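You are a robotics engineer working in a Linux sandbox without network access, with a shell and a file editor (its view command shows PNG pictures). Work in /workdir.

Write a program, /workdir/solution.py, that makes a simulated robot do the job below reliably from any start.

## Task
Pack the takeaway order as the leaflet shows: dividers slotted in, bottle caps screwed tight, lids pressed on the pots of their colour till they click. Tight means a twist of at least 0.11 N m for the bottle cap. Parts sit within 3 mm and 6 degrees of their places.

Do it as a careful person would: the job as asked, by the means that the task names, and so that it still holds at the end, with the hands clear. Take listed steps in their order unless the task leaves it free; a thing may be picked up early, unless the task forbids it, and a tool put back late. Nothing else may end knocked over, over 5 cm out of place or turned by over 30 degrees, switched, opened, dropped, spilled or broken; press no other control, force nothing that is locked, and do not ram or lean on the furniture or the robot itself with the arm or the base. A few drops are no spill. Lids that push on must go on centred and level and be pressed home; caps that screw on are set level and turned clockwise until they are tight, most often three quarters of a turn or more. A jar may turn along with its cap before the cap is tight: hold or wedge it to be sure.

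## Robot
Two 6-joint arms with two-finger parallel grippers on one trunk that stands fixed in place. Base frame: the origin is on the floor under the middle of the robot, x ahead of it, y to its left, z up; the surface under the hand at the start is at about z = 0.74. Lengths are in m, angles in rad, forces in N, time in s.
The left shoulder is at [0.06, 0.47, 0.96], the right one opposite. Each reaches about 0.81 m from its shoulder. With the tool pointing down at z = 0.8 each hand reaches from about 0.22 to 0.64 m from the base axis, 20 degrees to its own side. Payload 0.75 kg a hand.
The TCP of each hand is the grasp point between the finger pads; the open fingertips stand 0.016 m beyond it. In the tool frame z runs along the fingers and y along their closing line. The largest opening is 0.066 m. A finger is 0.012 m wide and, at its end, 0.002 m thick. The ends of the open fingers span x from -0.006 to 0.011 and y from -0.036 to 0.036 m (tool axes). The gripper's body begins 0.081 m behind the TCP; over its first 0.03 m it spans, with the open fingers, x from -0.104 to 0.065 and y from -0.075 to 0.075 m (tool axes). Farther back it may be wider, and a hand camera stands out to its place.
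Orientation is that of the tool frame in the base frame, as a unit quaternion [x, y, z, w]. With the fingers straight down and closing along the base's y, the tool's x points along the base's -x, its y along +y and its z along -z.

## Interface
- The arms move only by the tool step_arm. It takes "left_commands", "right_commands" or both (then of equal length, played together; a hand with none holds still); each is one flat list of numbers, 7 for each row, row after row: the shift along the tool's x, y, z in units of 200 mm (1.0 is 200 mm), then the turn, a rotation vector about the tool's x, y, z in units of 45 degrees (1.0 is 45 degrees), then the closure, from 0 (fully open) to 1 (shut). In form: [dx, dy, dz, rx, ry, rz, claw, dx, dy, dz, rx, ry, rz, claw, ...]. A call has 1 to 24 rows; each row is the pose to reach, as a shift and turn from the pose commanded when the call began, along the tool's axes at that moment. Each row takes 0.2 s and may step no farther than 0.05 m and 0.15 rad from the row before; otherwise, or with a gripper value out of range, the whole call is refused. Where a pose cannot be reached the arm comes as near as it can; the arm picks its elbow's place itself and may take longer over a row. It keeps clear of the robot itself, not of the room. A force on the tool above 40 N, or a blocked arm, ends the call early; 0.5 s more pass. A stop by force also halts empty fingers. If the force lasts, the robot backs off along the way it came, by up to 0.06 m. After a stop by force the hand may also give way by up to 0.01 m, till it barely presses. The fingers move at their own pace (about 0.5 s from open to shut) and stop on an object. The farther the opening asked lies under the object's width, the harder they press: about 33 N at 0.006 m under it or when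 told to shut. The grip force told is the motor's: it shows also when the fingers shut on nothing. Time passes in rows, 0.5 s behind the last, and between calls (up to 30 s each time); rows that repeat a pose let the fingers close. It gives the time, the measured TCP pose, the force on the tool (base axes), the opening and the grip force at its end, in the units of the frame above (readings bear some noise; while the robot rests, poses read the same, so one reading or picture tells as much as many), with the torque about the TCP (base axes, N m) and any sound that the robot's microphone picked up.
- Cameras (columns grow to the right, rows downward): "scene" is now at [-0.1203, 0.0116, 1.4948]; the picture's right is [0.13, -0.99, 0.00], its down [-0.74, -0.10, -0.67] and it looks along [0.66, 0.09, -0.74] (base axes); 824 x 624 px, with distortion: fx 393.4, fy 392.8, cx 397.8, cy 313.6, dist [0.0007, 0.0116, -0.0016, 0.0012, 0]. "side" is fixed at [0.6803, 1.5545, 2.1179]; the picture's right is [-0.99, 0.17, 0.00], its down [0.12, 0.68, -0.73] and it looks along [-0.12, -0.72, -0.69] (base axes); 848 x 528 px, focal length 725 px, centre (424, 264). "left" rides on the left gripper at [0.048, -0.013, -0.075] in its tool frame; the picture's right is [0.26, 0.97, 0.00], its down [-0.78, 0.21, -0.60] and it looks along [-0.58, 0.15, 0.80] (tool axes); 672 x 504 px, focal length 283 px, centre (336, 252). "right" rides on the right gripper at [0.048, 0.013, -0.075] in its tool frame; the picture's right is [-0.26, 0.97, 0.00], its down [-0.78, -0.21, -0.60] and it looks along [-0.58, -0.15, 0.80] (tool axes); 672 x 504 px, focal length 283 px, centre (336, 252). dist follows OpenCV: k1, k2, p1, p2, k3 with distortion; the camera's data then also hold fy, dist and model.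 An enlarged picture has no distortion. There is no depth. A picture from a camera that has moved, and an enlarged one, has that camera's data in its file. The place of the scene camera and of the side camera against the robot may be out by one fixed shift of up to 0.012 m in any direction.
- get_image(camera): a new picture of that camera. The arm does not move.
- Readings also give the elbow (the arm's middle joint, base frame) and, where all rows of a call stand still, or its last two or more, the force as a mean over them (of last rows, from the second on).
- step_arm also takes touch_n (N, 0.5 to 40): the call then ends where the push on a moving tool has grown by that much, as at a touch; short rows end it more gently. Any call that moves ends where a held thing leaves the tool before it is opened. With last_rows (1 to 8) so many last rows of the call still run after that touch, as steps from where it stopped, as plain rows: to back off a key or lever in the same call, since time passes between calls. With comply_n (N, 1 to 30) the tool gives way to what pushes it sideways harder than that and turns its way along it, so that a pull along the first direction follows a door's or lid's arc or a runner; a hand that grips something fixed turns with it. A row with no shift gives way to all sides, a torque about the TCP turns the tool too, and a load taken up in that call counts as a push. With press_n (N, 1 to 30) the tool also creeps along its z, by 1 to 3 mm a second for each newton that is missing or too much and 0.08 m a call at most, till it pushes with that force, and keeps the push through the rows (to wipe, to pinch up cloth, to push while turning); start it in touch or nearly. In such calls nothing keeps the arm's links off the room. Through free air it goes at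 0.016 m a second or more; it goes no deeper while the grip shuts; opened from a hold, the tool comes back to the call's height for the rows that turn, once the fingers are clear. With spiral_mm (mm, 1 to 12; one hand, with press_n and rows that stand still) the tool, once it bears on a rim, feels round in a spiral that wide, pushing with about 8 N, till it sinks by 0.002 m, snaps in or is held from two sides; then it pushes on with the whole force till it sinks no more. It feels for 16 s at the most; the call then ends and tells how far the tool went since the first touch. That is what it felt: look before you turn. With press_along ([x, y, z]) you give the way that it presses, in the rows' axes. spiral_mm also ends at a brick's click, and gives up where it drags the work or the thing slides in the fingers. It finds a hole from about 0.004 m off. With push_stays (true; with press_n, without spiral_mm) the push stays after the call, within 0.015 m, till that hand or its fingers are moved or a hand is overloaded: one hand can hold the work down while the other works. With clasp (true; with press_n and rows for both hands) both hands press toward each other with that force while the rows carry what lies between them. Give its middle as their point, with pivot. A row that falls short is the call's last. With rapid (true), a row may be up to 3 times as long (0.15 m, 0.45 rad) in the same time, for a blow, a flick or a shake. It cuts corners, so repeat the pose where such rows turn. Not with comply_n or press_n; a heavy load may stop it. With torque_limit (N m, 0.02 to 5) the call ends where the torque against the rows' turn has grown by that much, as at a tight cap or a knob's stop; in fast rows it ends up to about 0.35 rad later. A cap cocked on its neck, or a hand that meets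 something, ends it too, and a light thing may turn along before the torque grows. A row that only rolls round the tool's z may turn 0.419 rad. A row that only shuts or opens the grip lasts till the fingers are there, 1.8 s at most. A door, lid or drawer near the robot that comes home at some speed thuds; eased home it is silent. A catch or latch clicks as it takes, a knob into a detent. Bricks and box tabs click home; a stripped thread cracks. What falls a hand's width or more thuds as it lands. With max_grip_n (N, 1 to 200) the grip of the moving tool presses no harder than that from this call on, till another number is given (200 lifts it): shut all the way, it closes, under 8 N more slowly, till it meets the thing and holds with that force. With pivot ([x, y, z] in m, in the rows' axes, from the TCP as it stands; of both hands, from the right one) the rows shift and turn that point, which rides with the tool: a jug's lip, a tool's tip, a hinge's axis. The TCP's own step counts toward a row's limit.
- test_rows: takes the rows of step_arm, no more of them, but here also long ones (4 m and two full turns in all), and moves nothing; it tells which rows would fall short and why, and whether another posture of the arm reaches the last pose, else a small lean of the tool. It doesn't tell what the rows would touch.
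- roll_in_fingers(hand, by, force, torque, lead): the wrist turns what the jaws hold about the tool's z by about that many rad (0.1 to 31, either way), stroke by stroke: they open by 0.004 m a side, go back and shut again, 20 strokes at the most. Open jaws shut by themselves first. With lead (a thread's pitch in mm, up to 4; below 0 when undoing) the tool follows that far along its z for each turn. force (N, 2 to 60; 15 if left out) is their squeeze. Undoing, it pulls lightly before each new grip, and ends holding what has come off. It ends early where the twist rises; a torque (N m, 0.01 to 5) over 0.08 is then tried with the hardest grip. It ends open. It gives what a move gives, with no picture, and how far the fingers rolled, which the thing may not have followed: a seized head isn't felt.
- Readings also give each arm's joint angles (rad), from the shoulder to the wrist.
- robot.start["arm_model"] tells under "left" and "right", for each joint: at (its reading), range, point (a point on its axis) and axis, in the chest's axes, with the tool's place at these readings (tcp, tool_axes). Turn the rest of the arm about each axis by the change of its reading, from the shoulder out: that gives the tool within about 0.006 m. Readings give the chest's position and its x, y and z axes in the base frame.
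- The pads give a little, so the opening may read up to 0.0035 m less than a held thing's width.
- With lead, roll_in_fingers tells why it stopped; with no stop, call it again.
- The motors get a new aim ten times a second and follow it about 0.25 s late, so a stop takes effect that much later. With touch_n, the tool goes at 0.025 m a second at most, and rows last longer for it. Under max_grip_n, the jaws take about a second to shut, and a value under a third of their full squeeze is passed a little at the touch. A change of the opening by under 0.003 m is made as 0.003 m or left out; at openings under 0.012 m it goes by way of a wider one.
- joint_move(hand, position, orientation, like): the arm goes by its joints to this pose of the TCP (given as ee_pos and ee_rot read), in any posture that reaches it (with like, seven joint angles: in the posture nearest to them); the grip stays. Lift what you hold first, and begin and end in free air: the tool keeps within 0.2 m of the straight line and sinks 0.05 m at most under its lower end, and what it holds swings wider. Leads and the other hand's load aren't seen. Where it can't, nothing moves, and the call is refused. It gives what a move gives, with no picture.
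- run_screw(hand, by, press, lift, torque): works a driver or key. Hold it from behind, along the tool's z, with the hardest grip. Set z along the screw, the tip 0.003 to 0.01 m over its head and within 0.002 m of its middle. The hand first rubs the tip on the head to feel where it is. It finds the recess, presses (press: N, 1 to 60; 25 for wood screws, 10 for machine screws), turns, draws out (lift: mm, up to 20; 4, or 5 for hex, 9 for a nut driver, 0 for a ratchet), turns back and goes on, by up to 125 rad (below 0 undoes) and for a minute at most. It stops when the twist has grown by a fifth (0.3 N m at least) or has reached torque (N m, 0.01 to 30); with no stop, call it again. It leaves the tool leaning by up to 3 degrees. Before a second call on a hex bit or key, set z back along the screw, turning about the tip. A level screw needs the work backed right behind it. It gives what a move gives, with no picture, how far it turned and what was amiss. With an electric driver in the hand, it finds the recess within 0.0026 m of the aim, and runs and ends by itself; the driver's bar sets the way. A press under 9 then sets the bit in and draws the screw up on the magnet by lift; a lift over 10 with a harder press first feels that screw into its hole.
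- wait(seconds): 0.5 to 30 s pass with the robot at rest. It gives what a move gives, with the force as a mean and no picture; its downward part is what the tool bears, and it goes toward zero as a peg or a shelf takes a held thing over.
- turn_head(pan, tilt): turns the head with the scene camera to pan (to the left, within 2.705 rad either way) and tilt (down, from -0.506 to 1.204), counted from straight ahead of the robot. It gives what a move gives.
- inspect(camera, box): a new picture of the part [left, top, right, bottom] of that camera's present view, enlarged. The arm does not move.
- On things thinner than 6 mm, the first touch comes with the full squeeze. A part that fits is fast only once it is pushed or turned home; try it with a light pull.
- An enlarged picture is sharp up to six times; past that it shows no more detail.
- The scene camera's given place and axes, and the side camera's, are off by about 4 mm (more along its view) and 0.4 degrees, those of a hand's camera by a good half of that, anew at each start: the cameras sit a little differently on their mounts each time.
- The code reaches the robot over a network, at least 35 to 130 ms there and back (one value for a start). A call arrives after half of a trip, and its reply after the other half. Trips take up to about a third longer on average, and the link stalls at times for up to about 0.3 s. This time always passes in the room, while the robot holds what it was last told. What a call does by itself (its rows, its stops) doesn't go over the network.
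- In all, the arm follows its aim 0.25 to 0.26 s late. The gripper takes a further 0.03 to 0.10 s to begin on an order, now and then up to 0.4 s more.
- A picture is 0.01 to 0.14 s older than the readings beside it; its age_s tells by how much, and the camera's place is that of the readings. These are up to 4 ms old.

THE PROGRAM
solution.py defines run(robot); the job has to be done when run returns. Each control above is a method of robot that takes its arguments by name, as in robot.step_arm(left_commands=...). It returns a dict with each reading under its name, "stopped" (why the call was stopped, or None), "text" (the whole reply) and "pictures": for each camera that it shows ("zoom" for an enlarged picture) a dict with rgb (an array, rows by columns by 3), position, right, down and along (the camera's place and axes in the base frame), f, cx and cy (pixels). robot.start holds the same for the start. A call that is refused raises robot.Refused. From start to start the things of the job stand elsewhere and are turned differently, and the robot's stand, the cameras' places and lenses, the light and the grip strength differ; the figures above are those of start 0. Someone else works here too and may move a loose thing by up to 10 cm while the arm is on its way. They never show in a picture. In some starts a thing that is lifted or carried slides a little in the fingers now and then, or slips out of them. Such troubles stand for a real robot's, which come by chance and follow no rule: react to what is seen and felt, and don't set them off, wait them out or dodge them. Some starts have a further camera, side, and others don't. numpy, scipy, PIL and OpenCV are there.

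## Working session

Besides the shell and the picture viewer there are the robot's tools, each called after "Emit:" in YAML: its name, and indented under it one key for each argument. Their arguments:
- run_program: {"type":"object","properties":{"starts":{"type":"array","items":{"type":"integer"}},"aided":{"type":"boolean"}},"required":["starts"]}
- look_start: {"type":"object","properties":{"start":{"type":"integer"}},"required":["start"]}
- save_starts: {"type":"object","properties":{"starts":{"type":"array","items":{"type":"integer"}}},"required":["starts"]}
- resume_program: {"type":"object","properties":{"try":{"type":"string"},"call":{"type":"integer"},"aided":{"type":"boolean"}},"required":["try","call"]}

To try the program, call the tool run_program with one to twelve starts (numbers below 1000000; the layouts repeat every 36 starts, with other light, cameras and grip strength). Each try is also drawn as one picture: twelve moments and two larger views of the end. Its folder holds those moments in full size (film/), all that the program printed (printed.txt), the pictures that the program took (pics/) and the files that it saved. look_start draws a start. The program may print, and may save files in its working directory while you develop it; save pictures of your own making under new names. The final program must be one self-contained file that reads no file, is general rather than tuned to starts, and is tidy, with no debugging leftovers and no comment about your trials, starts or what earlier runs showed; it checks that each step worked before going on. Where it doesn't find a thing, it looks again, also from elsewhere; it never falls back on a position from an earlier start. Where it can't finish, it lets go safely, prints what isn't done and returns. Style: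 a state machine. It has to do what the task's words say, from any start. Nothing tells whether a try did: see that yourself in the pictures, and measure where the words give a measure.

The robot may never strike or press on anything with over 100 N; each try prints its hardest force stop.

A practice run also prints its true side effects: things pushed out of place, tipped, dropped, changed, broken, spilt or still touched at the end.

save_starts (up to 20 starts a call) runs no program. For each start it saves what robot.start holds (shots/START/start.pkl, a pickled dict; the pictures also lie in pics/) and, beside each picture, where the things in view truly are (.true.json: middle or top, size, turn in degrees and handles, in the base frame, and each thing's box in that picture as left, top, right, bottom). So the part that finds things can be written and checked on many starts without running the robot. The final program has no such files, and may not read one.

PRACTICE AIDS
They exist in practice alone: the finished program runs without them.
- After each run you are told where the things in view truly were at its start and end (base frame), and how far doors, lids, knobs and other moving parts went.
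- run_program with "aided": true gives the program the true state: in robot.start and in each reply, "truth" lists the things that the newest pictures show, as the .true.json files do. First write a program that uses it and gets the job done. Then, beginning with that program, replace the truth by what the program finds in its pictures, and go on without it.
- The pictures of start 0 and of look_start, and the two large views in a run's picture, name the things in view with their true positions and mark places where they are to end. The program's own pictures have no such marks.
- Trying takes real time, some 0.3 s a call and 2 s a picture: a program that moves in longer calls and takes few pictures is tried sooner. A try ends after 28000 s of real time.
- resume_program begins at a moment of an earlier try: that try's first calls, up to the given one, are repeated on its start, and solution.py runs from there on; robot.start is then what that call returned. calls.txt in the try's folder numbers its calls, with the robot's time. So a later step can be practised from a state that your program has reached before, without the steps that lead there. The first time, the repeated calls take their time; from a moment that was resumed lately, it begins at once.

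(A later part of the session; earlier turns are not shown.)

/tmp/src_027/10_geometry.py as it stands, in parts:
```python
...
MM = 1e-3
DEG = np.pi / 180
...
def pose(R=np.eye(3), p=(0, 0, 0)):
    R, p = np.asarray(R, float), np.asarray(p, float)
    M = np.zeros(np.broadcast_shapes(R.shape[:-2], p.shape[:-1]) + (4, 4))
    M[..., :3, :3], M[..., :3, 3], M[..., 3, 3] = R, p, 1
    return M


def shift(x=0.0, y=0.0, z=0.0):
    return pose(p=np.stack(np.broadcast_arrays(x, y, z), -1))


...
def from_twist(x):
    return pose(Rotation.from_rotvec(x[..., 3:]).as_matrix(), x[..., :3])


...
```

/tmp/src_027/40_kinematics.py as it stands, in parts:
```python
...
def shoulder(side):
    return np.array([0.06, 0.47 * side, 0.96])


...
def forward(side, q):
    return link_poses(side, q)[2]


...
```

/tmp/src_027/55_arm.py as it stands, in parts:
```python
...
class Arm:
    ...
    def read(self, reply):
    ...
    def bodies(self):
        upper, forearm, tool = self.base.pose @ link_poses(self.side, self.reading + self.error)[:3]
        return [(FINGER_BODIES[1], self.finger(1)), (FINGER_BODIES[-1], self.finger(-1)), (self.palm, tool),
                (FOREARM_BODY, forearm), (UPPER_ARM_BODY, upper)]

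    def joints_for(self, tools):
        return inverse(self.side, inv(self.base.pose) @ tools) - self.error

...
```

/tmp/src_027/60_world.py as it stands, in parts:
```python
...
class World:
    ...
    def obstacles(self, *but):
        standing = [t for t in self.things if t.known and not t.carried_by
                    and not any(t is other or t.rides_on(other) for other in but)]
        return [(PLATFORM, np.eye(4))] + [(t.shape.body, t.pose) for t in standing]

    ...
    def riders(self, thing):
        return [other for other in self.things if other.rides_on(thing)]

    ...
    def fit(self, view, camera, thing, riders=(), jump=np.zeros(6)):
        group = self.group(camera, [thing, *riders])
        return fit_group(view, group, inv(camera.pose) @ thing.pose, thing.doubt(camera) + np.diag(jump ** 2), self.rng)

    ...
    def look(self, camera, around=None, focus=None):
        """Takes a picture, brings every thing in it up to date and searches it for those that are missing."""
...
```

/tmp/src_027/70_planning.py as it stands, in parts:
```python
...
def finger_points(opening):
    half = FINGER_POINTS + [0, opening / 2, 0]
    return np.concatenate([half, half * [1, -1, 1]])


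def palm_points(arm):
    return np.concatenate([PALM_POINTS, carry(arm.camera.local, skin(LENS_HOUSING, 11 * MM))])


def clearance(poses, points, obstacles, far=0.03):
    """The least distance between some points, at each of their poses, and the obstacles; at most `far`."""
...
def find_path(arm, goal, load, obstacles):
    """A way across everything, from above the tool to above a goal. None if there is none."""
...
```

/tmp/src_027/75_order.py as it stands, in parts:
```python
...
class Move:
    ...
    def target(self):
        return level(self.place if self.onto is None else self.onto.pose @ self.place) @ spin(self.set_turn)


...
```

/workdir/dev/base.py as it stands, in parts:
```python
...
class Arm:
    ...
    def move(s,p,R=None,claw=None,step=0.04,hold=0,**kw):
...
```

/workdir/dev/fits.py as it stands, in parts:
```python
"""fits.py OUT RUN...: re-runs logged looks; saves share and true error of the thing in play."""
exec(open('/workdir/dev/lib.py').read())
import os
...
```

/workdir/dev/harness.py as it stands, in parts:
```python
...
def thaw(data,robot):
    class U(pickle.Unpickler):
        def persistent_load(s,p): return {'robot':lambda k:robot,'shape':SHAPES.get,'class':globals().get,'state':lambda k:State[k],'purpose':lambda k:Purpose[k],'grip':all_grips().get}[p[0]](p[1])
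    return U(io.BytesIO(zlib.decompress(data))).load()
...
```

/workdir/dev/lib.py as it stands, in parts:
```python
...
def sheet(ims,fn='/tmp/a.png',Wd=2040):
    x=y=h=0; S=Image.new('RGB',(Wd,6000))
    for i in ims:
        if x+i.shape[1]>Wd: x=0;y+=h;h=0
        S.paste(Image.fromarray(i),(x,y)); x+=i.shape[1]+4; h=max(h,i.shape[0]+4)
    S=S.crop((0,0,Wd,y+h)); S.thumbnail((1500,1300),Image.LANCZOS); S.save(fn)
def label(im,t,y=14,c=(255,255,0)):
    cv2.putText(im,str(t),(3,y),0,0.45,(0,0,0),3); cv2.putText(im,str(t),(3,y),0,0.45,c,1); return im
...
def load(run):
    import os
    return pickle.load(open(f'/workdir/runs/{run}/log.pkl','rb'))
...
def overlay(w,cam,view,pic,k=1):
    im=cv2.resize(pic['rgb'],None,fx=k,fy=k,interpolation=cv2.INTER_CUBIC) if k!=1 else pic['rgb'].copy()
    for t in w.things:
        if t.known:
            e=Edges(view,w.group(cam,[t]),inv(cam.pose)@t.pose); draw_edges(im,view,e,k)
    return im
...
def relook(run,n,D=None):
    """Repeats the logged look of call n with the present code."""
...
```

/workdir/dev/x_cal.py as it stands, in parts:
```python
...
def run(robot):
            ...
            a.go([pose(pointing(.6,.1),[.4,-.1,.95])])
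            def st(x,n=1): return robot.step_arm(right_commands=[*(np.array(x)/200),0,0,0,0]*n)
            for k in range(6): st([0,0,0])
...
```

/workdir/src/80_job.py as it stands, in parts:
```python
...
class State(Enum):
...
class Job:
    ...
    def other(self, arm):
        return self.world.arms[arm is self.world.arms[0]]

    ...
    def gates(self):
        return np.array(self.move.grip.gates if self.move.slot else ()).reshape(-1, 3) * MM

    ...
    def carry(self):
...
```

```bash
cd /workdir; sed -n 60,140p dev/lib.py; cat > /tmp/t1.py <<'E'
exec(open('/workdir/dev/lib.py').read())
D=load('027_start73'); L=D['log']
m,k,r=L[947]; print(r['text'][:1500]); 
rows=np.array(k['right_commands']).reshape(-1,7); 
p=L[946][2]; p=L[945][2]; M0=pose(Rotation.from_quat(p['right_ee_rot']).as_matrix(),p['right_ee_pos'])
for x in rows:
    M=M0@from_twist(x[:6]*np.repeat([.2,np.pi/4],3)); print((M[:3,3]*1e3).round(), M[:3,2].round(2), M[:3,1].round(2))
print(L[945][2]['clock'],L[946][2].get('clock'),r['clock'])
E
python3 /tmp/t1.py
```

```text
    return im
def vs_truth(w,truth):
    out=[]
    for t in truth:
        kind=KIND.get(t['name'],t['name']); c=[x for x in w.things if x.kind==kind and x.known]
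        if not c: out.append((kind,None)); continue
        d=[carry(x.pose,[0,0,x.shape.size[2]/2])-t['centre'] for x in c]; j=int(np.argmin([norm(e) for e in d]))
        out.append((kind,np.r_[d[j]*1000,0 if c[j].shape.round else wrap(yaw_of(c[j].pose)-t['yaw']*DEG,np.pi)/DEG]))
    return out
def seed(w,truth,sig=0.4):
    for t in truth:
        kind=KIND.get(t['name'],t['name']); x=[x for x in w.things if x.kind==kind and not x.known][0]
        x.reset(None,upright([*t['centre'][:2],t['foot_top_z'][0]],0 if x.shape.round else t['yaw']*DEG),sigmas(sig,0.5 if 'div' in kind else 0.1,1 if 'div' in kind else 0.1,0.3)); x.found=True
exec(compile(open('/workdir/dev/harness.py').read(),'harness','exec'))
def cam_before(D,n): return D['log'][n-1-D['first']][1].get('camera')
def relook(run,n,D=None):
    """Repeats the logged look of call n with the present code."""
    D=D or load(run); _,name,around,kw,data=[l for l in D['looks'] if l[0]==n][0]
    job=thaw(data,None); w=job.world
    for t in w.things:
        if not hasattr(t,'steady'): t.steady=bool(t.fit and t.fit.good) and cam_before(D,n)!=name and D['log'][n-1-D['first']][0] in('inspect','get_image')
    look=w.look; w.look=lambda c,a=None: look(c,a,job.move and job.move.thing)
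    r=unpack(D['log'][n-D['first']][2]); pic=list(r['pictures'].values())[0]
    w.photograph=lambda c,a=None: pic; cam=w.scene if name=='scene' else w.arms[name=='right'].camera
    return job,cam,around,pic,r.get('truth')
def show(run,ns,k=1,fn='/tmp/a.png',raw=False):
    D=load(run); ims=[]
    for n in [n for n in ns if any(l[0]==n for l in D['looks'])]:
        job,cam,around,pic,tr=relook(run,n,D); w=job.world; v=w.look(cam,around)
        im=cv2.resize(pic['rgb'],None,fx=k,fy=k,interpolation=cv2.INTER_CUBIC) if raw else overlay(w,cam,v,pic,k)
        ims.append(label(im,'%d %s %s'%(n,cam.name,job.state.name)))
        print(n,' '.join('%s:%d/%d'%(t.kind[:3]+t.kind[-1],t.fit.matched,t.fit.expected) for t in w.things if t.fit),'missing',[t.kind for t in w.things if not t.known])
    sheet(ims,fn,min(2040,sum(i.shape[1]+4 for i in ims)))
clock: 1280.3
left_ee_pos: [0.246, 0.4881, 1.0992]
left_ee_rot: [0.514, 0.814, -0.129, 0.237]
left_contact_force: [1.3, -0.1, -0.5]
left_ft_torque: [0.0, -0.02, 0.01]
left_grip_width: 0.0576
left_grip_force: 0.0
left_joint angles: [-0.675, -0.616, 0.0, 2.084, 0.546, 1.745, -1.724]
left_elbow: [-0.0381, 0.3919, 1.2389]
right_ee_pos: [0.3896, 0.1175, 0.8229]
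right_ee_rot: [-0.303, 0.916, 0.089, 0.248]
right_contact_force: [-2.6, -6.8, 1.2]
right_ft_torque: [-0.12, 0.15, -0.05]
right_grip_width: 0.0376
right_grip_force: 0.1
right_joint angles: [1.127, 1.038, 0.0, 0.754, -0.298, 0.887, 0.625]
right_elbow: [0.184, -0.209, 1.0612]
right joints allow a turn about the tool's z of: [2.443, -3.665]
chest position: [-0.0001, -0.0001, 0.9599]
chest axes: [[1.0, 0.0, 0.0], [0.0, 1.0, 0.0], [0.0, 0.0, 1.0]]
head pan, tilt: [0.201, 0.909]
stopped in row 24 (right hand): the held thing left the tool; the commanded pose is now the measured one
[ 568. -285.  795.] [ 0.18  0.47 -0.87] [-0.95  0.31 -0.03]
[ 569. -281.  802.] [ 0.18  0.47 -0.87] [-0.95  0.32 -0.03]
[ 570. -275.  813.] [ 0.19  0.47 -0.87] [-0.95  0.32 -0.03]
[ 570. -266.  828.] [ 0.19  0.47 -0.86] [-0.94  0.34 -0.03]
[ 571. -255.  846.] [ 0.2   0.46 -0.86] [-0.94  0.35 -0.03]
[ 572. -242.  867.] [ 0.21  0.46 -0.86] [-0.93  0.37 -0.02]
[ 572. -228.  891.] [ 0.21  0.46 -0.86] [-0.92  0.38 -0.02]
[ 571. -201.  880.] [ 0.21  0.45 -0.87] [-0.91  0.42 -0.  ]
[ 568. -170.  880.] [ 0.23  0.45 -0.87] [-0.89  0.46 -0.  ]
[ 563. -137.  881.] [ 0.25  0.44 -0.86] [-0.87  0.5   0.  ]
[ 555. -104.  881.] [ 0.27  0.43 -0.86] [-0.84  0.54  0.01]
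[544. -71. 881.] [ 0.28  0.42 -0.86] [-0.82  0.57  0.01]
[529. -40. 880.] [ 0.3   0.41 -0.86] [-0.79  0.61  0.01]
[512. -10. 880.] [ 0.31  0.39 -0.86] [-0.76  0.64  0.02]
[494.  18. 880.] [ 0.33  0.38 -0.86] [-0.74  0.68  0.02]
[474.  43. 880.] [ 0.34  0.37 -0.87] [-0.71  0.71  0.02]
[454.  65. 879.] [ 0.35  0.36 -0.87] [-0.68  0.73  0.03]
[436.  82. 874.] [ 0.36  0.35 -0.87] [-0.66  0.75  0.03]
[423.  94. 858.] [ 0.37  0.34 -0.86] [-0.64  0.77  0.03]
[411. 104. 843.] [ 0.37  0.34 -0.86] [-0.63  0.78  0.03]
[401. 111. 831.] [ 0.38  0.33 -0.87] [-0.61  0.79  0.03]
[393. 116. 822.] [ 0.38  0.33 -0.87] [-0.61  0.79  0.03]
[388. 119. 816.] [ 0.38  0.32 -0.87] [-0.6   0.8   0.03]
[387. 120. 814.] [ 0.38  0.32 -0.87] [-0.6   0.8   0.03]
1265.2 None 1280.3
```

```bash
cd /workdir; cat > /tmp/t1.py <<'E'
exec(open('/workdir/dev/lib.py').read())
D=load('027_start73')
n,st,data=[m for m in D['marks'] if m[0]==946 and m[1]=='CARRY'][0]
job=thaw(data,None); w=job.world; move=job.move; arm,thing=move.arm,move.thing
for t in w.things: print(t.kind,t.known,(t.position*1e3).round(),t.parent.kind if isinstance(t.parent,Thing) else t.parent)
hover = shift(z=job.gates()[:, 0].max(initial=0) + 10 * MM)
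goal=hover@move.target@inv(thing.local)
load_=carry(thing.local,thing.shape.skin); obs=w.obstacles()+job.other(arm).bodies()
path=find_path(arm,goal,load_,obs)
pts=np.concatenate([finger_points(arm.opening)[::2], palm_points(arm), load_])
c=clearance(path,pts,obs)
for P,x in zip(path,c): print((P[:3,3]*1e3).round(),(x*1e3).round(1),arm.joints_for(P).round(2), (forward(arm.side,arm.joints_for(P))[:3,3]+shoulder(arm.side)).round(3))
print(arm.error/DEG)
E
python3 /tmp/t1.py
```

```text
carrier False [422. 102. 740.] None
leaflet True [717.  -8. 740.] None
rack True [ 414. -262.  740.] None
long divider False [422. 102. 743.] carrier
short divider False [434. 131. 743.] carrier
short divider False [410.  72. 743.] carrier
bottle False [428.  30. 744.] carrier
bottle False [451.  90. 744.] carrier
bottle False [476. 149. 743.] carrier
red pot False [417. 173. 743.] carrier
yellow pot False [391. 114. 743.] carrier
green pot False [368.  54. 743.] carrier
red lid True [ 310. -121.  740.] None
yellow lid True [ 562. -287.  769.] <__main__.Arm object at 0x7f0243709450>
green lid True [621.  90. 740.] None
toast False [377.  -7. 743.] carrier
toast False [466. 210. 743.] carrier
cap False [428.  30. 852.] bottle
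cap False [452.  90. 852.] bottle
cap False [477. 149. 851.] bottle
[ 561. -290.  789.] 30.0 [ 0.19  0.71  1.51  0.67  0.75 -1.53] [ 0.565 -0.288  0.791]
[ 563. -278.  809.] 30.0 [ 0.21  0.68  1.49  0.64  0.77 -1.45] [ 0.567 -0.275  0.811]
[ 564. -266.  829.] 30.0 [ 0.24  0.65  1.47  0.61  0.8  -1.37] [ 0.568 -0.263  0.831]
[ 566. -253.  849.] 30.0 [ 0.26  0.63  1.44  0.57  0.82 -1.29] [ 0.569 -0.25   0.852]
[ 566. -241.  869.] 30.0 [ 0.29  0.6   1.41  0.54  0.85 -1.21] [ 0.57  -0.238  0.872]
[ 567. -229.  889.] 30.0 [ 0.31  0.58  1.37  0.51  0.88 -1.13] [ 0.57  -0.225  0.892]
[ 567. -217.  889.] 30.0 [ 0.34  0.59  1.36  0.49  0.87 -1.08] [ 0.57  -0.213  0.892]
[ 567. -205.  889.] 30.0 [ 0.37  0.6   1.34  0.48  0.86 -1.03] [ 0.57  -0.2    0.892]
[ 566. -192.  889.] 30.0 [ 0.39  0.61  1.32  0.46  0.85 -0.98] [ 0.569 -0.188  0.893]
[ 565. -180.  889.] 30.0 [ 0.42  0.62  1.31  0.45  0.84 -0.93] [ 0.568 -0.176  0.893]
[ 564. -168.  889.] 30.0 [ 0.44  0.63  1.29  0.43  0.83 -0.88] [ 0.566 -0.164  0.893]
[ 562. -156.  889.] 30.0 [ 0.47  0.64  1.27  0.41  0.82 -0.82] [ 0.565 -0.151  0.893]
[ 560. -144.  889.] 30.0 [ 0.49  0.65  1.26  0.38  0.81 -0.77] [ 0.562 -0.139  0.893]
[ 557. -132.  889.] 30.0 [ 0.52  0.66  1.24  0.36  0.8  -0.71] [ 0.56  -0.127  0.893]
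[ 555. -120.  889.] 30.0 [ 0.54  0.67  1.22  0.34  0.8  -0.66] [ 0.557 -0.115  0.893]
[ 551. -108.  889.] 30.0 [ 0.57  0.68  1.2   0.31  0.79 -0.6 ] [ 0.553 -0.103  0.893]
[548. -97. 889.] 30.0 [ 0.59  0.69  1.18  0.29  0.79 -0.55] [ 0.55  -0.091  0.893]
[544. -85. 889.] 30.0 [ 0.62  0.7   1.16  0.26  0.79 -0.49] [ 0.546 -0.079  0.893]
[540. -73. 889.] 30.0 [ 0.64  0.71  1.14  0.23  0.79 -0.43] [ 0.541 -0.067  0.893]
[535. -62. 889.] 30.0 [ 0.67  0.72  1.13  0.21  0.79 -0.37] [ 0.536 -0.056  0.893]
[530. -51. 889.] 30.0 [ 0.7   0.73  1.11  0.18  0.79 -0.32] [ 0.531 -0.044  0.893]
[524. -40. 889.] 30.0 [ 0.72  0.74  1.08  0.15  0.79 -0.26] [ 0.525 -0.033  0.893]
[519. -29. 889.] 30.0 [ 0.75  0.75  1.06  0.12  0.79 -0.2 ] [ 0.519 -0.022  0.893]
[512. -18. 889.] 30.0 [ 0.77  0.76  1.04  0.09  0.8  -0.14] [ 0.513 -0.011  0.893]
[506.  -7. 889.] 30.0 [ 0.8   0.78  1.02  0.07  0.81 -0.09] [ 0.506 -0.     0.893]
[499.   3. 889.] 30.0 [ 0.82  0.79  1.    0.04  0.82 -0.03] [0.499 0.011 0.893]
[492.  14. 889.] 30.0 [0.85 0.8  0.97 0.01 0.83 0.02] [0.491 0.021 0.893]
[484.  24. 889.] 30.0 [ 0.87  0.81  0.95 -0.02  0.84  0.08] [0.484 0.031 0.893]
[476.  34. 889.] 30.0 [ 0.9   0.83  0.93 -0.04  0.85  0.13] [0.475 0.041 0.893]
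[468.  43. 889.] 30.0 [ 0.92  0.84  0.9  -0.07  0.87  0.19] [0.467 0.051 0.893]
[459.  53. 889.] 30.0 [ 0.95  0.85  0.87 -0.09  0.88  0.24] [0.458 0.061 0.893]
[450.  62. 889.] 30.0 [ 0.97  0.87  0.85 -0.12  0.9   0.29] [0.449 0.07  0.893]
[441.  71. 889.] 30.0 [ 1.    0.88  0.82 -0.14  0.92  0.34] [0.439 0.079 0.893]
[431.  80. 876.] 30.0 [ 1.03  0.91  0.81 -0.17  0.91  0.39] [0.429 0.088 0.88 ]
[421.  88. 863.] 30.0 [ 1.05  0.94  0.8  -0.19  0.9   0.45] [0.419 0.096 0.867]
[411.  96. 850.] 30.0 [ 1.08  0.97  0.79 -0.22  0.89  0.51] [0.409 0.105 0.853]
[400. 104. 837.] 30.0 [ 1.1   1.    0.78 -0.25  0.89  0.56] [0.398 0.113 0.84 ]
[389. 112. 824.] 30.0 [ 1.13  1.03  0.76 -0.27  0.88  0.62] [0.387 0.12  0.827]
[-0.0087  0.063  -0.3388 -0.8178  2.018  -1.7086]
```

```bash
cd /workdir; cat > dev/losses.py <<'E'
"""Looks at which things were lost (outside SURVEY's deliberate loss of the carrier)."""
exec(open('/workdir/dev/lib.py').read())
for run in sys.argv[1:]:
    D=load(run); prev=None
    items=[(l[0],l[1],l[4]) for l in D['looks']]
    for n,cam,data in items:
        job=thaw(data,None); k={i:t.found for i,t in enumerate(job.world.things)}
        if prev:
            lost=[job.world.things[i].kind for i in k if prev[2][i] and not k[i]]
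            if lost and not (job.state is State.SURVEY and prev[3]!='SURVEY' and lost==['carrier']): print(run,'look',prev[0],prev[1],prev[3],'lost',lost,'| next',n,job.state.name)
        prev=n,cam,k,job.state.name
E
export OMP_NUM_THREADS=1 OPENBLAS_NUM_THREADS=1; (python3 dev/losses.py $(ls runs | grep -E "^027") > /tmp/l1 &  python3 dev/losses.py $(ls runs | grep -E "^026") > /tmp/l2; wait); cat /tmp/l1 /tmp/l2
```

```text
027_start73 look 112 scene BACK_OUT lost ['carrier'] | next 113 BACK_OUT
027_start73 look 242 left GRIP lost ['carrier', 'toast'] | next 248 SURVEY
027_start73 look 941 right GRIP lost ['carrier'] | next 946 GRIP
027_start75 look 178 right CARRY lost ['bottle'] | next 179 CARRY
027_start76 look 752 right GRIP lost ['carrier', 'red pot'] | next 760 SURVEY
027_start80 look 425 left GRIP lost ['carrier'] | next 429 GRIP
027_start87 look 97 right APPROACH lost ['toast'] | next 99 GRIP
027_start87 look 984 right APPROACH lost ['toast'] | next 986 SCREW
027_start87 look 1151 right APPROACH lost ['carrier', 'green pot'] | next 1155 SURVEY
027_start87 look 1159 left SURVEY lost ['toast'] | next 1160 SURVEY
027_start89 look 775 right GRIP lost ['carrier', 'red pot'] | next 783 SURVEY
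026_start37 look 11 right APPROACH lost ['bottle'] | next 13 GRIP
026_start37 look 788 right APPROACH lost ['carrier', 'red lid'] | next 793 SURVEY
026_start39 look 1150 right SURVEY lost ['carrier'] | next 1151 SURVEY
026_start39 look 1156 right SURVEY lost ['carrier'] | next 1157 SURVEY
026_start39 look 1162 right SURVEY lost ['carrier'] | next 1163 SURVEY
026_start41 look 71 left SLANT_IN lost ['rack'] | next 73 SLANT_IN
026_start41 look 579 right GRIP lost ['carrier', 'green pot'] | next 585 SURVEY
026_start42 look 928 right GRIP lost ['carrier', 'red pot'] | next 936 SURVEY
026_start50 look 599 right GRIP lost ['carrier', 'yellow pot'] | next 607 SURVEY
```

```bash
cd /workdir; cat > /tmp/t1.py <<'E'
exec(open('/workdir/dev/lib.py').read())
ims=[]
for run,n,kind in [('027_start73',112,'carrier'),('027_start73',941,'carrier'),('027_start75',178,'bottle'),('027_start80',425,'carrier'),('027_start87',97,'toast'),('026_start37',11,'bottle'),('026_start41',71,'rack')]:
    job,cam,around,pic,tr=relook(run,n); w=job.world
    lost=[]; w.lose=lambda t: lost.append(t)
    v=w.look(cam,around)
    for t in lost: print(run,n,t.kind,(t.position*1e3).round(),[(x.kind,x.fit.matched,x.fit.expected,round(x.fit.surprise,1)) for x in [t,*w.riders(t)] if x.fit], 'dist',norm(t.position-cam.position).round(2))
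    ims.append(label(overlay(w,cam,v,pic),'%s %d'%(run,n)))
sheet(ims)
E
python3 /tmp/t1.py; cat src/30_vision.py
```

```text
027_start73 112 carrier [431. 110. 740.] [('carrier', 89, 213, np.float64(6.9)), ('long divider', 11, 131, np.float64(0.6))] dist 0.94
027_start73 941 carrier [422. 102. 740.] [('bottle', 5, 16, np.float64(0.1)), ('toast', 0, 16, 0.0), ('cap', 5, 16, np.float64(0.1))] dist 0.48
027_start75 178 bottle [425. 485. 740.] [('bottle', 12, 37, np.float64(0.6))] dist 1.13
027_start80 425 carrier [485.  76. 740.] [('bottle', 8, 30, np.float64(0.3))] dist 0.3
027_start87 97 toast [339. 219. 740.] [('toast', 9, 31, np.float64(0.0))] dist 0.57
026_start37 11 bottle [567. 551. 740.] [('bottle', 35, 102, np.float64(0.5))] dist 0.92
026_start41 71 rack [ 273. -216.  740.] [('rack', 9, 31, np.float64(4.0))] dist 0.53


# ------------------------------------------------------------------------------------------------------ vision

class View:
    """A picture, with its colours scaled so that the table is a neutral grey of 128."""

    def __init__(self, picture, grey):
        self.f, self.centre = picture['f'], np.array([picture['cx'], picture['cy']])
        self.size = np.array(picture['rgb'].shape[1::-1])
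        self.rgb = cv2.GaussianBlur(picture['rgb'].astype(np.float32), (0, 0), 0.7) * np.float32(128 / grey)
        self.channels = {}

    def project(self, X):
        return self.centre + self.f * X[..., :2] / np.maximum(X[..., 2:], 1e-3)

    def contains(self, pixels, border=3):
        return np.all((pixels > border) & (pixels < self.size - border), -1)

    def look_up(self, image, X):
        """An image's values where points in the camera's frame show; zero for those out of view."""
        pixels = self.project(X)
        x, y = np.moveaxis(np.clip(pixels, 0, self.size - 1).astype(int), -1, 0)
        return image[y, x] * (self.contains(pixels, 0) & (X[..., 2] > 0.01))

    def channel(self, which):
        if which not in self.channels:
            r, g, b = cv2.split(self.rgb)
            self.channels[which] = {LIGHT: lambda: (r + g + b) / 3, DARK: lambda: (r + g + b) / -3,
                                    WARM: lambda: 1.5 * r - 0.5 * b, BLUE: lambda: b - r,
                                    RED: lambda: r - g - np.abs(g - b), GREEN: lambda: 1.5 * (g - r),
                                    YELLOW: lambda: 1.5 * np.minimum(r, g) - 0.5 * r - b,
                                    ANY: lambda: self.rgb}[which]()
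        return self.channels[which]

    def shows(self, colour, scale):
        """Where the picture has a colour; `scale` is roughly how many pixels a metre covers."""
        rgb = cv2.GaussianBlur(self.rgb, (0, 0), 4 * MM * scale) if colour == 'toast' else self.rgb
        r, g, b = cv2.split(rgb / (rgb.max(2, keepdims=True) + 10))
        light, blue = rgb.max(2), b - r > 0.3
        from_blue = cv2.distanceTransform(np.uint8(~blue), cv2.DIST_L2, 3) / scale
        if colour == 'rack':
            return cv2.distanceTransform(np.uint8(from_blue < 0.022), cv2.DIST_L2, 3) / scale > 0.02
        return {'blue': blue,
                'table': (np.abs(r - g) < 0.05) & (np.abs(g - b) < 0.05) & (light > 90) & (light < 150),
                'bottle': blue | (from_blue < 0.06) & (light > 140) & (np.abs(r - b) < 0.3),
                'red': (r - g > 0.42) & (np.abs(g - b) < 0.22),
                'yellow': (g - b > 0.42) & (r > g),
                'green': (g - r > 0.1) & (g - b > 0.15),
                'board': (light > 140) & (r - b > 0.02) & (r - b < 0.3),
                'card': (r - g > 0.1) & (r - g < 0.5) & (g - b > 0.1) & (g - b < 0.45),
                'toast': ((r - g > 0.06) & (light > 115) | (r - b > 0.05) & (light > 190)) & (r - g < 0.5) & (g - b < 0.14),
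                'paper': light > 165}[colour]

    def covered(self, bodies, margin):
        """The pixels that some bodies, each with its pose in the camera's frame, take up."""
        mask = np.zeros(self.size[::-1], np.uint8)
        for body, M in bodies:
            for part in body.parts:
                seen = clip_to_front(carry(M, part))
                if len(seen):
                    outline = cv2.convexHull(np.clip(self.project(seen), -3e4, 3e4).astype(np.int32))
                    cv2.fillConvexPoly(mask, outline, 1)
        return cv2.dilate(mask, np.ones((2 * margin + 1,) * 2, np.uint8)) > 0

    def slopes(self, channel, pixels, normals, reach):
        """Offsets along the normals, and how steeply the channel rises there."""
        s = np.arange(-np.ceil(reach) - 1, np.ceil(reach) + 1.01, 0.5)
        across = normals[:, None, ::-1] * [1, -1]
        spots = pixels[:, None] + s[:, None] * normals[:, None]
        profile = sum(sample(self.channel(channel), spots + k * across) for k in (-1.2, 0, 1.2)) / 3
        slope = profile[:, 2:] - profile[:, :-2]
        return s[1:-1], norm(slope, axis=2) / 1.7 if channel == ANY else slope

    def edge_maps(self, channel, low, high, slack):
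        """For each of eight directions, how well an edge shows within `slack` pixels, in a part of the picture."""
        part = self.channel(channel)[low[1]:high[1], low[0]:high[0]]
        gx, gy = cv2.Sobel(part, -1, 1, 0) / 8, cv2.Sobel(part, -1, 0, 1) / 8
        disc = cv2.getStructuringElement(cv2.MORPH_ELLIPSE, (2 * slack + 1,) * 2)
        maps = []
        for a in np.arange(8) * np.pi / 4:
            c, s = np.float32(np.cos(a)), np.float32(np.sin(a))
            along, across = c * gx + s * gy, s * gx - c * gy
            if channel == ANY:
                along, across = norm(along, axis=2) / 1.7, norm(across, axis=2) / 1.7
            strength = np.clip((along - np.abs(across) - 1.5) / 8, 0, 1)
            maps.append(cv2.blur(cv2.dilate(strength, disc), (slack | 1,) * 2))
        return np.array(maps)


def clip_to_front(X, near=15 * MM):
    """Points that span the part of a convex set that lies in front of a camera."""
    front, back = X[X[:, 2] >= near], X[X[:, 2] < near]
    a, b = front[:, None], back[None]
    cuts = a + (b - a) * (near - a[..., 2:]) / (b[..., 2:] - a[..., 2:])
    return np.concatenate([front, cuts.reshape(-1, 3)])


def sample(image, pixels):
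    spots = (pixels - 0.5).astype(np.float32)
    return cv2.remap(image, spots[..., 0], spots[..., 1], cv2.INTER_LINEAR, borderMode=cv2.BORDER_REPLICATE)


def outline_samples(view, M, points, bands):
    """Edge samples on the outline that a convex set of points has, seen from the camera."""
    seen = carry(M, points)
    if seen[:, 2].min() < 5 * MM:
        return np.zeros((0, 10))
    pixels = view.project(seen)
    order = cv2.convexHull(pixels.astype(np.float32), returnPoints=False)[:, 0]
    order = np.r_[order, order[0]]
    run = np.r_[0, np.cumsum(norm(np.diff(pixels[order], axis=0), axis=1))]
    count = int(np.clip(min(run[-1] / 3, norm(np.diff(points[order], axis=0), axis=1).sum() / (2 * MM)), 24, 130))
    at = (np.arange(count) + 0.5) * run[-1] / count
    k = np.searchsorted(run, at) - 1
    a, b = points[order[k]], points[order[k + 1]]
    X = a + ((at - run[k]) / (run[k + 1] - run[k]))[:, None] * (b - a)
    rows = np.c_[X, (b - a) / norm(b - a, axis=1)[:, None], points.mean(0) - X, np.full(count, -1)]
    for low, high, channel in bands:
        rows[(X[:, 2] >= low * MM) & (X[:, 2] <= high * MM), 9] = channel
    return rows[rows[:, 9] >= 0]


def visible_samples(view, shape, M, screens):
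    """The edge samples of a shape that should show in a view, when its pose in the camera's frame is M."""
    rows = [outline_samples(view, M, points, bands) for points, bands in shape.outlines]
    rows = np.concatenate(rows + ([] if shape.edges is None else [shape.edges]))
    seen = carry(M, rows[:, :3])
    keep = (seen[:, 2] > 20 * MM) & view.contains(view.project(seen))
    keep[keep] = ~shape.body.hides(inv(M)[:3, 3], rows[keep, :3])
    for body, to_body, blends, neighbour in screens:
        if keep.any():
            to_body = to_body if neighbour is None else neighbour @ inv(M)
            keep[keep] = ~body.hides(to_body[:3, 3], carry(to_body, seen[keep]), blends[rows[keep, 9].astype(int)])
    return rows[keep]


class Edges:
    """The edge samples of a rigid group of shapes, each given with its place in the group and its screens."""

    def __init__(self, view, group, M):
        rows = []
        for shape, place, screens in group:
            own = visible_samples(view, shape, M @ place, screens)
            R = place[:3, :3].T
            rows.append(np.c_[carry(place, own[:, :3]), own[:, 3:6] @ R, own[:, 6:9] @ R, own[:, 9]])
        rows = np.concatenate(rows)
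        seen = carry(M, rows[:, :3])
        self.points, self.channels, self.pixels = rows[:, :3], rows[:, 9].astype(int), view.project(seen)
        lens = np.zeros((len(rows), 2, 3))
        lens[:, 0, 0] = lens[:, 1, 1] = view.f
        lens[:, :, 2] = view.centre - self.pixels
        moves = lens @ M[:3, :3] / seen[:, 2, None, None]
        self.flow = np.concatenate([moves, np.cross(self.points[:, None], moves)], 2)
        tangent, inward = (np.einsum('nij,nj->ni', moves, rows[:, k:k + 3]) for k in (3, 6))
        normals = tangent[:, ::-1] * [1, -1] / (norm(tangent, axis=1)[:, None] + 1e-9)
        self.normals = normals * np.where((normals * inward).sum(1) < 0, -1, 1)[:, None]
        self.rates = np.einsum('ni,nij->nj', self.normals, self.flow)

    def __len__(self):
        return len(self.points)

    def spread(self, cov):
        """How many pixels the samples may be off, for a given covariance of the pose."""
        return np.sqrt(np.percentile(np.einsum('nij,jk,nik->n', self.flow, cov, self.flow), 80))

    def dim(self, view):
        """Which samples lie in the dark, where an edge may well not show."""
        sides = self.pixels + np.array([-2, 2])[:, None, None] * self.normals
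        return sample(view.channel(LIGHT), sides).max(0) < 70

    def offsets(self, view, reach):
        """How far along its normal each sample finds its edge in the picture; NaN where it finds none."""
        found = np.full(len(self), np.nan)
        for channel in np.unique(self.channels):
            mine = np.flatnonzero(self.channels == channel)
            s, slope = view.slopes(channel, self.pixels[mine], self.normals[mine], reach)
            before, here, after = slope[:, :-2], slope[:, 1:-1], slope[:, 2:]
            peaks = (here >= before) & (here > after) & (here > 4)
            merit = peaks * np.sqrt(np.clip(here, 0, 40)) * np.exp(-0.7 * (s[1:-1] / reach) ** 2)
            best = np.arange(len(mine)), merit.argmax(1)
            a, b, c = before[best], here[best], after[best]
            fine = s[1:-1][best[1]] + 0.25 * (a - c) / np.minimum(a - 2 * b + c, -1e-6)
            found[mine] = np.where(peaks[best], fine, np.nan)
        return found


@dataclass
class Fit:
    twist: np.ndarray           # from the expected pose to the fitted one
    weight: np.ndarray          # information that the picture holds on the twist
    pull: np.ndarray            # weight times the twist that the picture alone would give
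    expected: int               # edge samples that should show
    matched: int                # those of them that do
    surprise: float             # squared Mahalanobis length of the twist
    felt: bool = False          # whether the fingers tell that the thing is there

    @property
    def share(self):
        return self.matched / max(self.expected, 1)

    @property
    def good(self):
        enough = 0.4 if self.felt and self.matched >= 50 else 0.55
        return self.share > enough and self.matched >= 12 and self.surprise < 30

    @property
    def merit(self):
        return self.matched / (self.expected + 10) - 0.004 * self.surprise

    def beats(self, other, lead):
        return self.good and self.matched >= 30 and self.share > max(0.7, other.share + lead)

    def damped(self, floor):
        """Weight and pull, if the fit is trusted no further than the standard deviations of the floor."""
        damping = inv(np.eye(6) + self.weight * floor ** 2)
        return damping @ self.weight, damping @ self.pull

    def evidence(self, floor, cov):
        """The fit's log likelihood under some uncertainty of the expected pose, but for a constant."""
        weight, pull = self.damped(floor)
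        spread = np.eye(6) + cov @ weight
        return (pull @ np.linalg.solve(spread, cov @ pull) - np.linalg.slogdet(spread)[1]) / 2


def guess_twists(view, edges, M, cov, rng):
    """A few poses within the uncertainty at which the picture shows many of the shape's edges, and their slack."""
    spread = edges.spread(cov)
    slack = int(np.clip(spread / 4, 2, 7))
    pick = np.unique(np.linspace(0, len(edges) - 1, 150).astype(int))
    points, channels = edges.points[pick], edges.channels[pick]
    bins = np.round(np.arctan2(*edges.normals[pick].T[::-1]) / (np.pi / 4)).astype(int) % 8
    low = np.maximum(edges.pixels.min(0) - 4 * spread - 12, 0).astype(int)
    high = np.minimum(edges.pixels.max(0) + 4 * spread + 12, view.size).astype(int)
    maps = {c: view.edge_maps(c, low, high, slack) for c in np.unique(channels)}
    root, precision = np.linalg.cholesky(cov), inv(cov)

    def rate(twists):
        pixels = view.project(carry(M @ from_twist(twists), points))
        inside = np.all((pixels >= low) & (pixels < high), -1)
        x, y = np.moveaxis(np.clip(pixels - low, 0, high - low - 1).astype(int), -1, 0)
        total = sum((m[bins[channels == c], y[:, channels == c], x[:, channels == c]] * inside[:, channels == c]).sum(1)
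                    for c, m in maps.items())
        return total / len(pick) - 0.004 * np.einsum('ni,ij,nj->n', twists, precision, twists)

    twists = 1.3 * rng.standard_normal((int(np.clip(12 * spread ** 2, 200, 2500)), 6)) @ root.T
    for scale in (0.3, 0.12):
        best = twists[np.argsort(-rate(twists))[:25]]
        twists = np.r_[best, np.repeat(best, 16, 0) + scale * rng.standard_normal((400, 6)) @ root.T]
    guesses = []
    for twist in twists[np.argsort(-rate(twists))]:
        if all(np.abs(edges.rates @ (twist - other)).mean() > slack for other in guesses):
            guesses.append(twist)
        if len(guesses) == 3:
            break
    return guesses, slack


def refine(view, group, M, cov, twist, reach):
    """Robust least squares on the edges, with an unknown common bias of the edges as a seventh value."""
    prior = np.zeros((7, 7))
    prior[:6, :6], prior[6, 6] = inv(cov), 1 / 0.3 ** 2
    reaches = [r for r in (reach, reach / 2) if r > 2.2] + [2.0, 1.5]
    for reach in reaches:
        edges = Edges(view, group, M @ from_twist(twist))
        offsets = edges.offsets(view, reach)
        ok = np.isfinite(offsets)
        if ok.sum() < 8:
            return Fit(twist, np.zeros((6, 6)), np.zeros(6), len(edges), 0, 0.0)
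        J, offsets = np.c_[edges.rates, edges.channels != ANY][ok], offsets[ok]
        step = np.zeros(7)
        for scale in np.array([0.8, 0.5, 0.35, 0.3]) * reach:
            w = min(1, 50 / ok.sum()) / (0.3 * reach) ** 2 / (1 + ((offsets - J @ step) / scale) ** 2) ** 2
            H, g = J.T * w @ J, J.T * w @ offsets
            step = np.linalg.solve(H + prior, g - prior[:, :6] @ twist)
        start, twist = twist, to_twist(from_twist(twist) @ from_twist(step[:6]))
    share = H[:6, 6] / (H[6, 6] + prior[6, 6])
    weight = H[:6, :6] - np.outer(share, H[6, :6])
    ok[ok] = np.abs(offsets - J @ step) < 0.9
    return Fit(twist, weight, g[:6] - share * g[6] + weight @ start, int(len(edges) - 0.6 * (edges.dim(view) & ~ok).sum()),
               int(ok.sum()), twist @ prior[:6, :6] @ twist)


def fit_group(view, group, M, cov, rng):
    """Fits a group near its expected pose M in the camera's frame. None if too little of it should show."""
    edges = Edges(view, group, M)
    if len(edges) < 16:
        return None
    if len(group) == 1 and group[0][0].round:
        cov = cov * np.outer(*[[1, 1, 1, 1, 1, 0]] * 2)
    cov = cov + np.diag([0.1 * MM] * 3 + [0.05 * DEG] * 3) ** 2
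    spread = edges.spread(cov)
    fits = [refine(view, group, M, cov, np.zeros(6), min(1 + 1.5 * spread, 8))]
    if spread > 1.2 and fits[0].share < (0.8 if spread < 6 else 0.92):
        guesses, slack = guess_twists(view, edges, M, cov, rng)
        fits += [refine(view, group, M, cov, guess, 1.5 * slack + 1) for guess in guesses]
    return max(fits, key=lambda fit: fit.merit)


def halo_of(corners, margin=10 * MM):
    """Points just outside the outline of some corners in the camera's frame, or of each in a stack of such sets."""
    ways = turn(2, np.arange(8) * np.pi / 4)[..., 0]
    outermost = (corners / np.maximum(corners[..., 2:], 1e-3) @ ways.T).argmax(-2)
    tips = np.take_along_axis(corners, outermost[..., None], -2) + margin * ways
    return np.concatenate([tips, (tips + np.roll(tips, 1, -2)) / 2], -2)


class Colours:
    """Tells how well the colours of a picture fit a thing, with what rides on it, at poses in the camera's frame."""

    def __init__(self, view, members, scale, covered):
        self.view, self.halo = view, members[0][0].halo
        corners = np.concatenate([carry(place, shape.body.corners) for shape, place in members])
        self.corners = corners[ConvexHull(corners).vertices]
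        coloured = members[:1] + [(shape, place) for shape, place in members[1:] if shape.colour != 'board']
        self.probes = np.concatenate([carry(place, shape.probes) for shape, place in coloured])
        shows = np.any([view.shows(colour, scale) for colour in {shape.colour for shape, _ in coloured}], 0)
        self.right, self.wrong = shows & ~covered, ~shows & ~covered
        if len(members) > 1 or self.halo is not None:
            self.wrong &= view.shows('table', scale)

    def shares(self, poses):
        """Of the probes that show the right colour, of those that show a wrong one, and of the halo that shows the right one."""
        probes = carry(poses, self.probes)
        halo = halo_of(carry(poses, self.corners)) if self.halo is None else carry(poses, self.halo)
        return [self.view.look_up(*pair).mean(-1) for pair in ((self.right, probes), (self.wrong, probes), (self.right, halo))]

    def merit(self, poses, tolerance):
        """Positive where what speaks against a pose is within a share of what speaks for it."""
        right, wrong, spill = self.shares(poses)
        against = wrong + 0.6 * spill
        return np.where((right > 0.3) & (against < tolerance * right), (right - against) / (right + wrong + 0.2), 0)
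```

View /tmp/a.png

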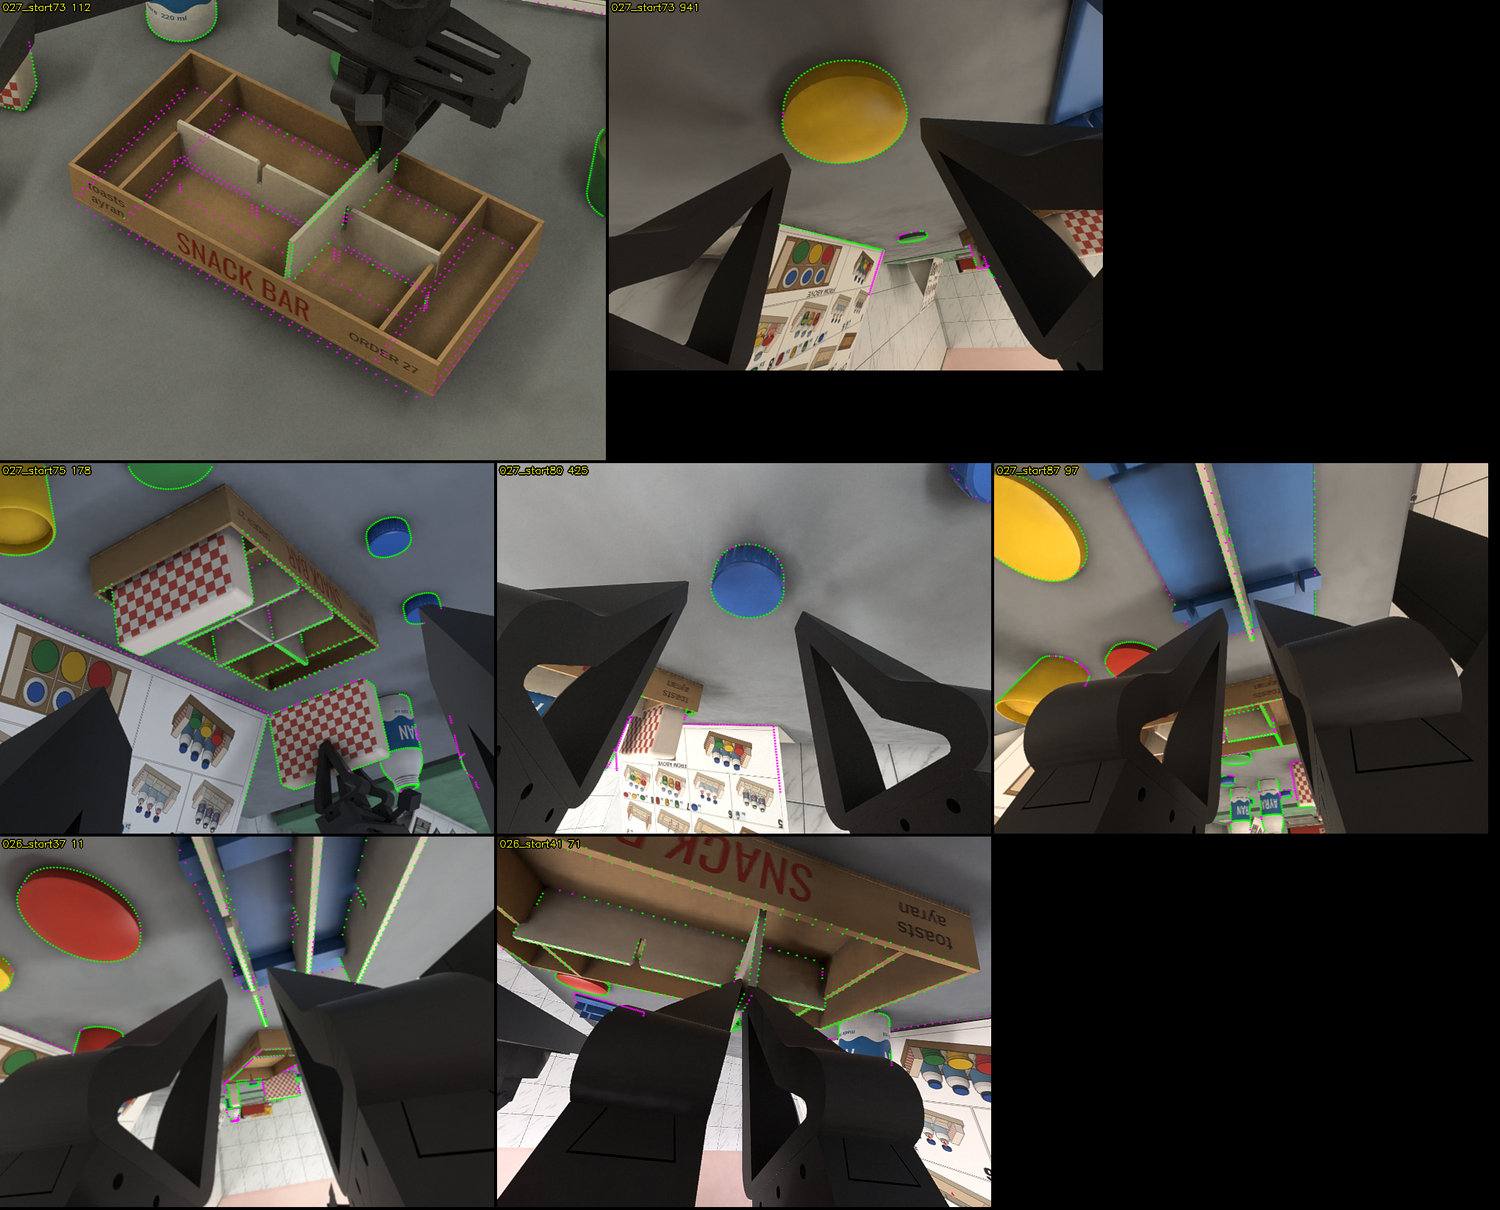

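```bash
cd /workdir; sed -n 16,34p runs/027_start73/notes.txt | cut -c1-150; echo; grep -n -E "toast|TROUBLE" runs/027_start87/notes.txt | cut -c1-150 | head -50
```

```text
  66  100.3 GRIP short divider open 2.2 inhand [ 0.1  0.  -0.1 -0.2 -0.6 -0.1] fit 42/44
  75  109.5 CARRY short divider err [-0.1  1.3 45.2  0.1  0.1 -0.1] fit 35/40
  82  114.5 SLANT_IN short divider err [ 3.6 -1.7 37.2 -0.6  0.9  0.4] fit 39/40
  87  117.9 BACK_OUT short divider err [ 3.  -1.7 75.3 -0.5  1.6  0.1] fit 37/39
  87  117.9 CHOOSE short divider BRING left span 0 cost 0.4 lean 2 off 40 
  95  122.6 CARRY short divider err [ 0.3  1.5 49.2 -0.   0.2  0.2] fit 40/40
 104  129.1 SLANT_IN short divider err [ 0.5  1.8 22.8 -0.1 -0.2  0.8] fit 37/37
 109  135.2 SET short divider err [ 4.5 -0.9 12.8 -0.5 -0.7 -0. ] fit 37/37
 114  137.7 TROUBLE
 114  137.7 BACK_OUT short divider err [ 2.1  0.4 54.1 -0.1  7.2 -0.2] fit 34/41
 116  152.1 RECOVER short divider  fit 34/41
 124  161.9 SURVEY short divider  fit 19/37
 124  161.9 ARRANGE short divider  fit 19/37
 124  161.9 CHOOSE short divider BRING left span 0 cost 0.0 lean 4 off 42 
 133  174.7 CARRY short divider err [-0.4  0.7 47.  -0.1  0.  -0. ] fit 36/42
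 142  181.3 SLANT_IN short divider err [-0.  -0.3 18.8  0.1  0.3 -0.8] fit 38/41
 143  183.8 SET short divider err [ 0.3  0.6  0.6  0.1 -0.2 -0.4] fit 38/41
 145  186.0 RELEASE short divider  fit 38/41
 146  186.0 CHECK short divider err [ 0.3  0.5  0.4  0.2  1.3 -0.1] fit 50/54

35: 166  164.4 CHOOSE toast BRING left span 0 cost 11.0 lean 0 off 0 RELAY
36: 172  181.5 APPROACH toast  fit 119/125
37: 178  190.1 GRIP toast open 27.7 inhand [ 2.3 -0.1  1.  -0.1 -1.1 -0.5] fit 73/108
38: 187  201.3 TROUBLE
39: 187  201.3 CARRY toast err [-3.2 -1.4  9.  -0.5  0.6  0.2]
40: 189  205.1 RECOVER toast 
41: 197  210.1 SURVEY toast 
42: 210  237.6 SEARCH toast 
43: 210  237.6 ARRANGE toast 
44: 210  237.6 CHOOSE toast BRING left span 0 cost 11.5 lean 37 off -1 RELAY
45: 218  248.0 CARRY toast err [-0.3 -0.5  9.4 -0.2  0.1 -0. ] fit 58/77
46: 220  252.4 SET toast err [ 0.8 -1.2 -0.5 -0.2 -0.1 -0.4] fit 58/77
47: 222  254.8 RELEASE toast  fit 58/77
48: 223  254.8 CHECK toast err [ 0.6 -1.  -0.2  0.1 -0.3 -0.6] fit 59/72
49: 223  254.8 CHOOSE toast BRING right span 0 cost 4.6 lean 36 off -24 
50: 228  269.8 APPROACH toast  fit 81/81
51: 234  278.2 GRIP toast open 27.7 inhand [ 0.4 -0.2 -0.4 -0.1 -0.3  0.3] fit 101/125
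52: 242  286.6 CARRY toast err [ 0.4 -1.5 49.5 -0.3 -0.1  0.3] fit 92/110
53: 256  300.0 SET toast err [-0.4  0.8  1.8  0.3  0.2 -0. ] fit 92/110
54: 258  302.4 RELEASE toast  fit 92/110
55: 259  302.4 CHECK toast err [-1.6  0.9  0.4  0.1  0.4 -0.2] fit 81/83
56: 259  302.4 TROUBLE
62: 295  361.7 TROUBLE
68: 327  411.5 TROUBLE
74: 359  462.9 TROUBLE
291:1151 1567.3 TROUBLE
```

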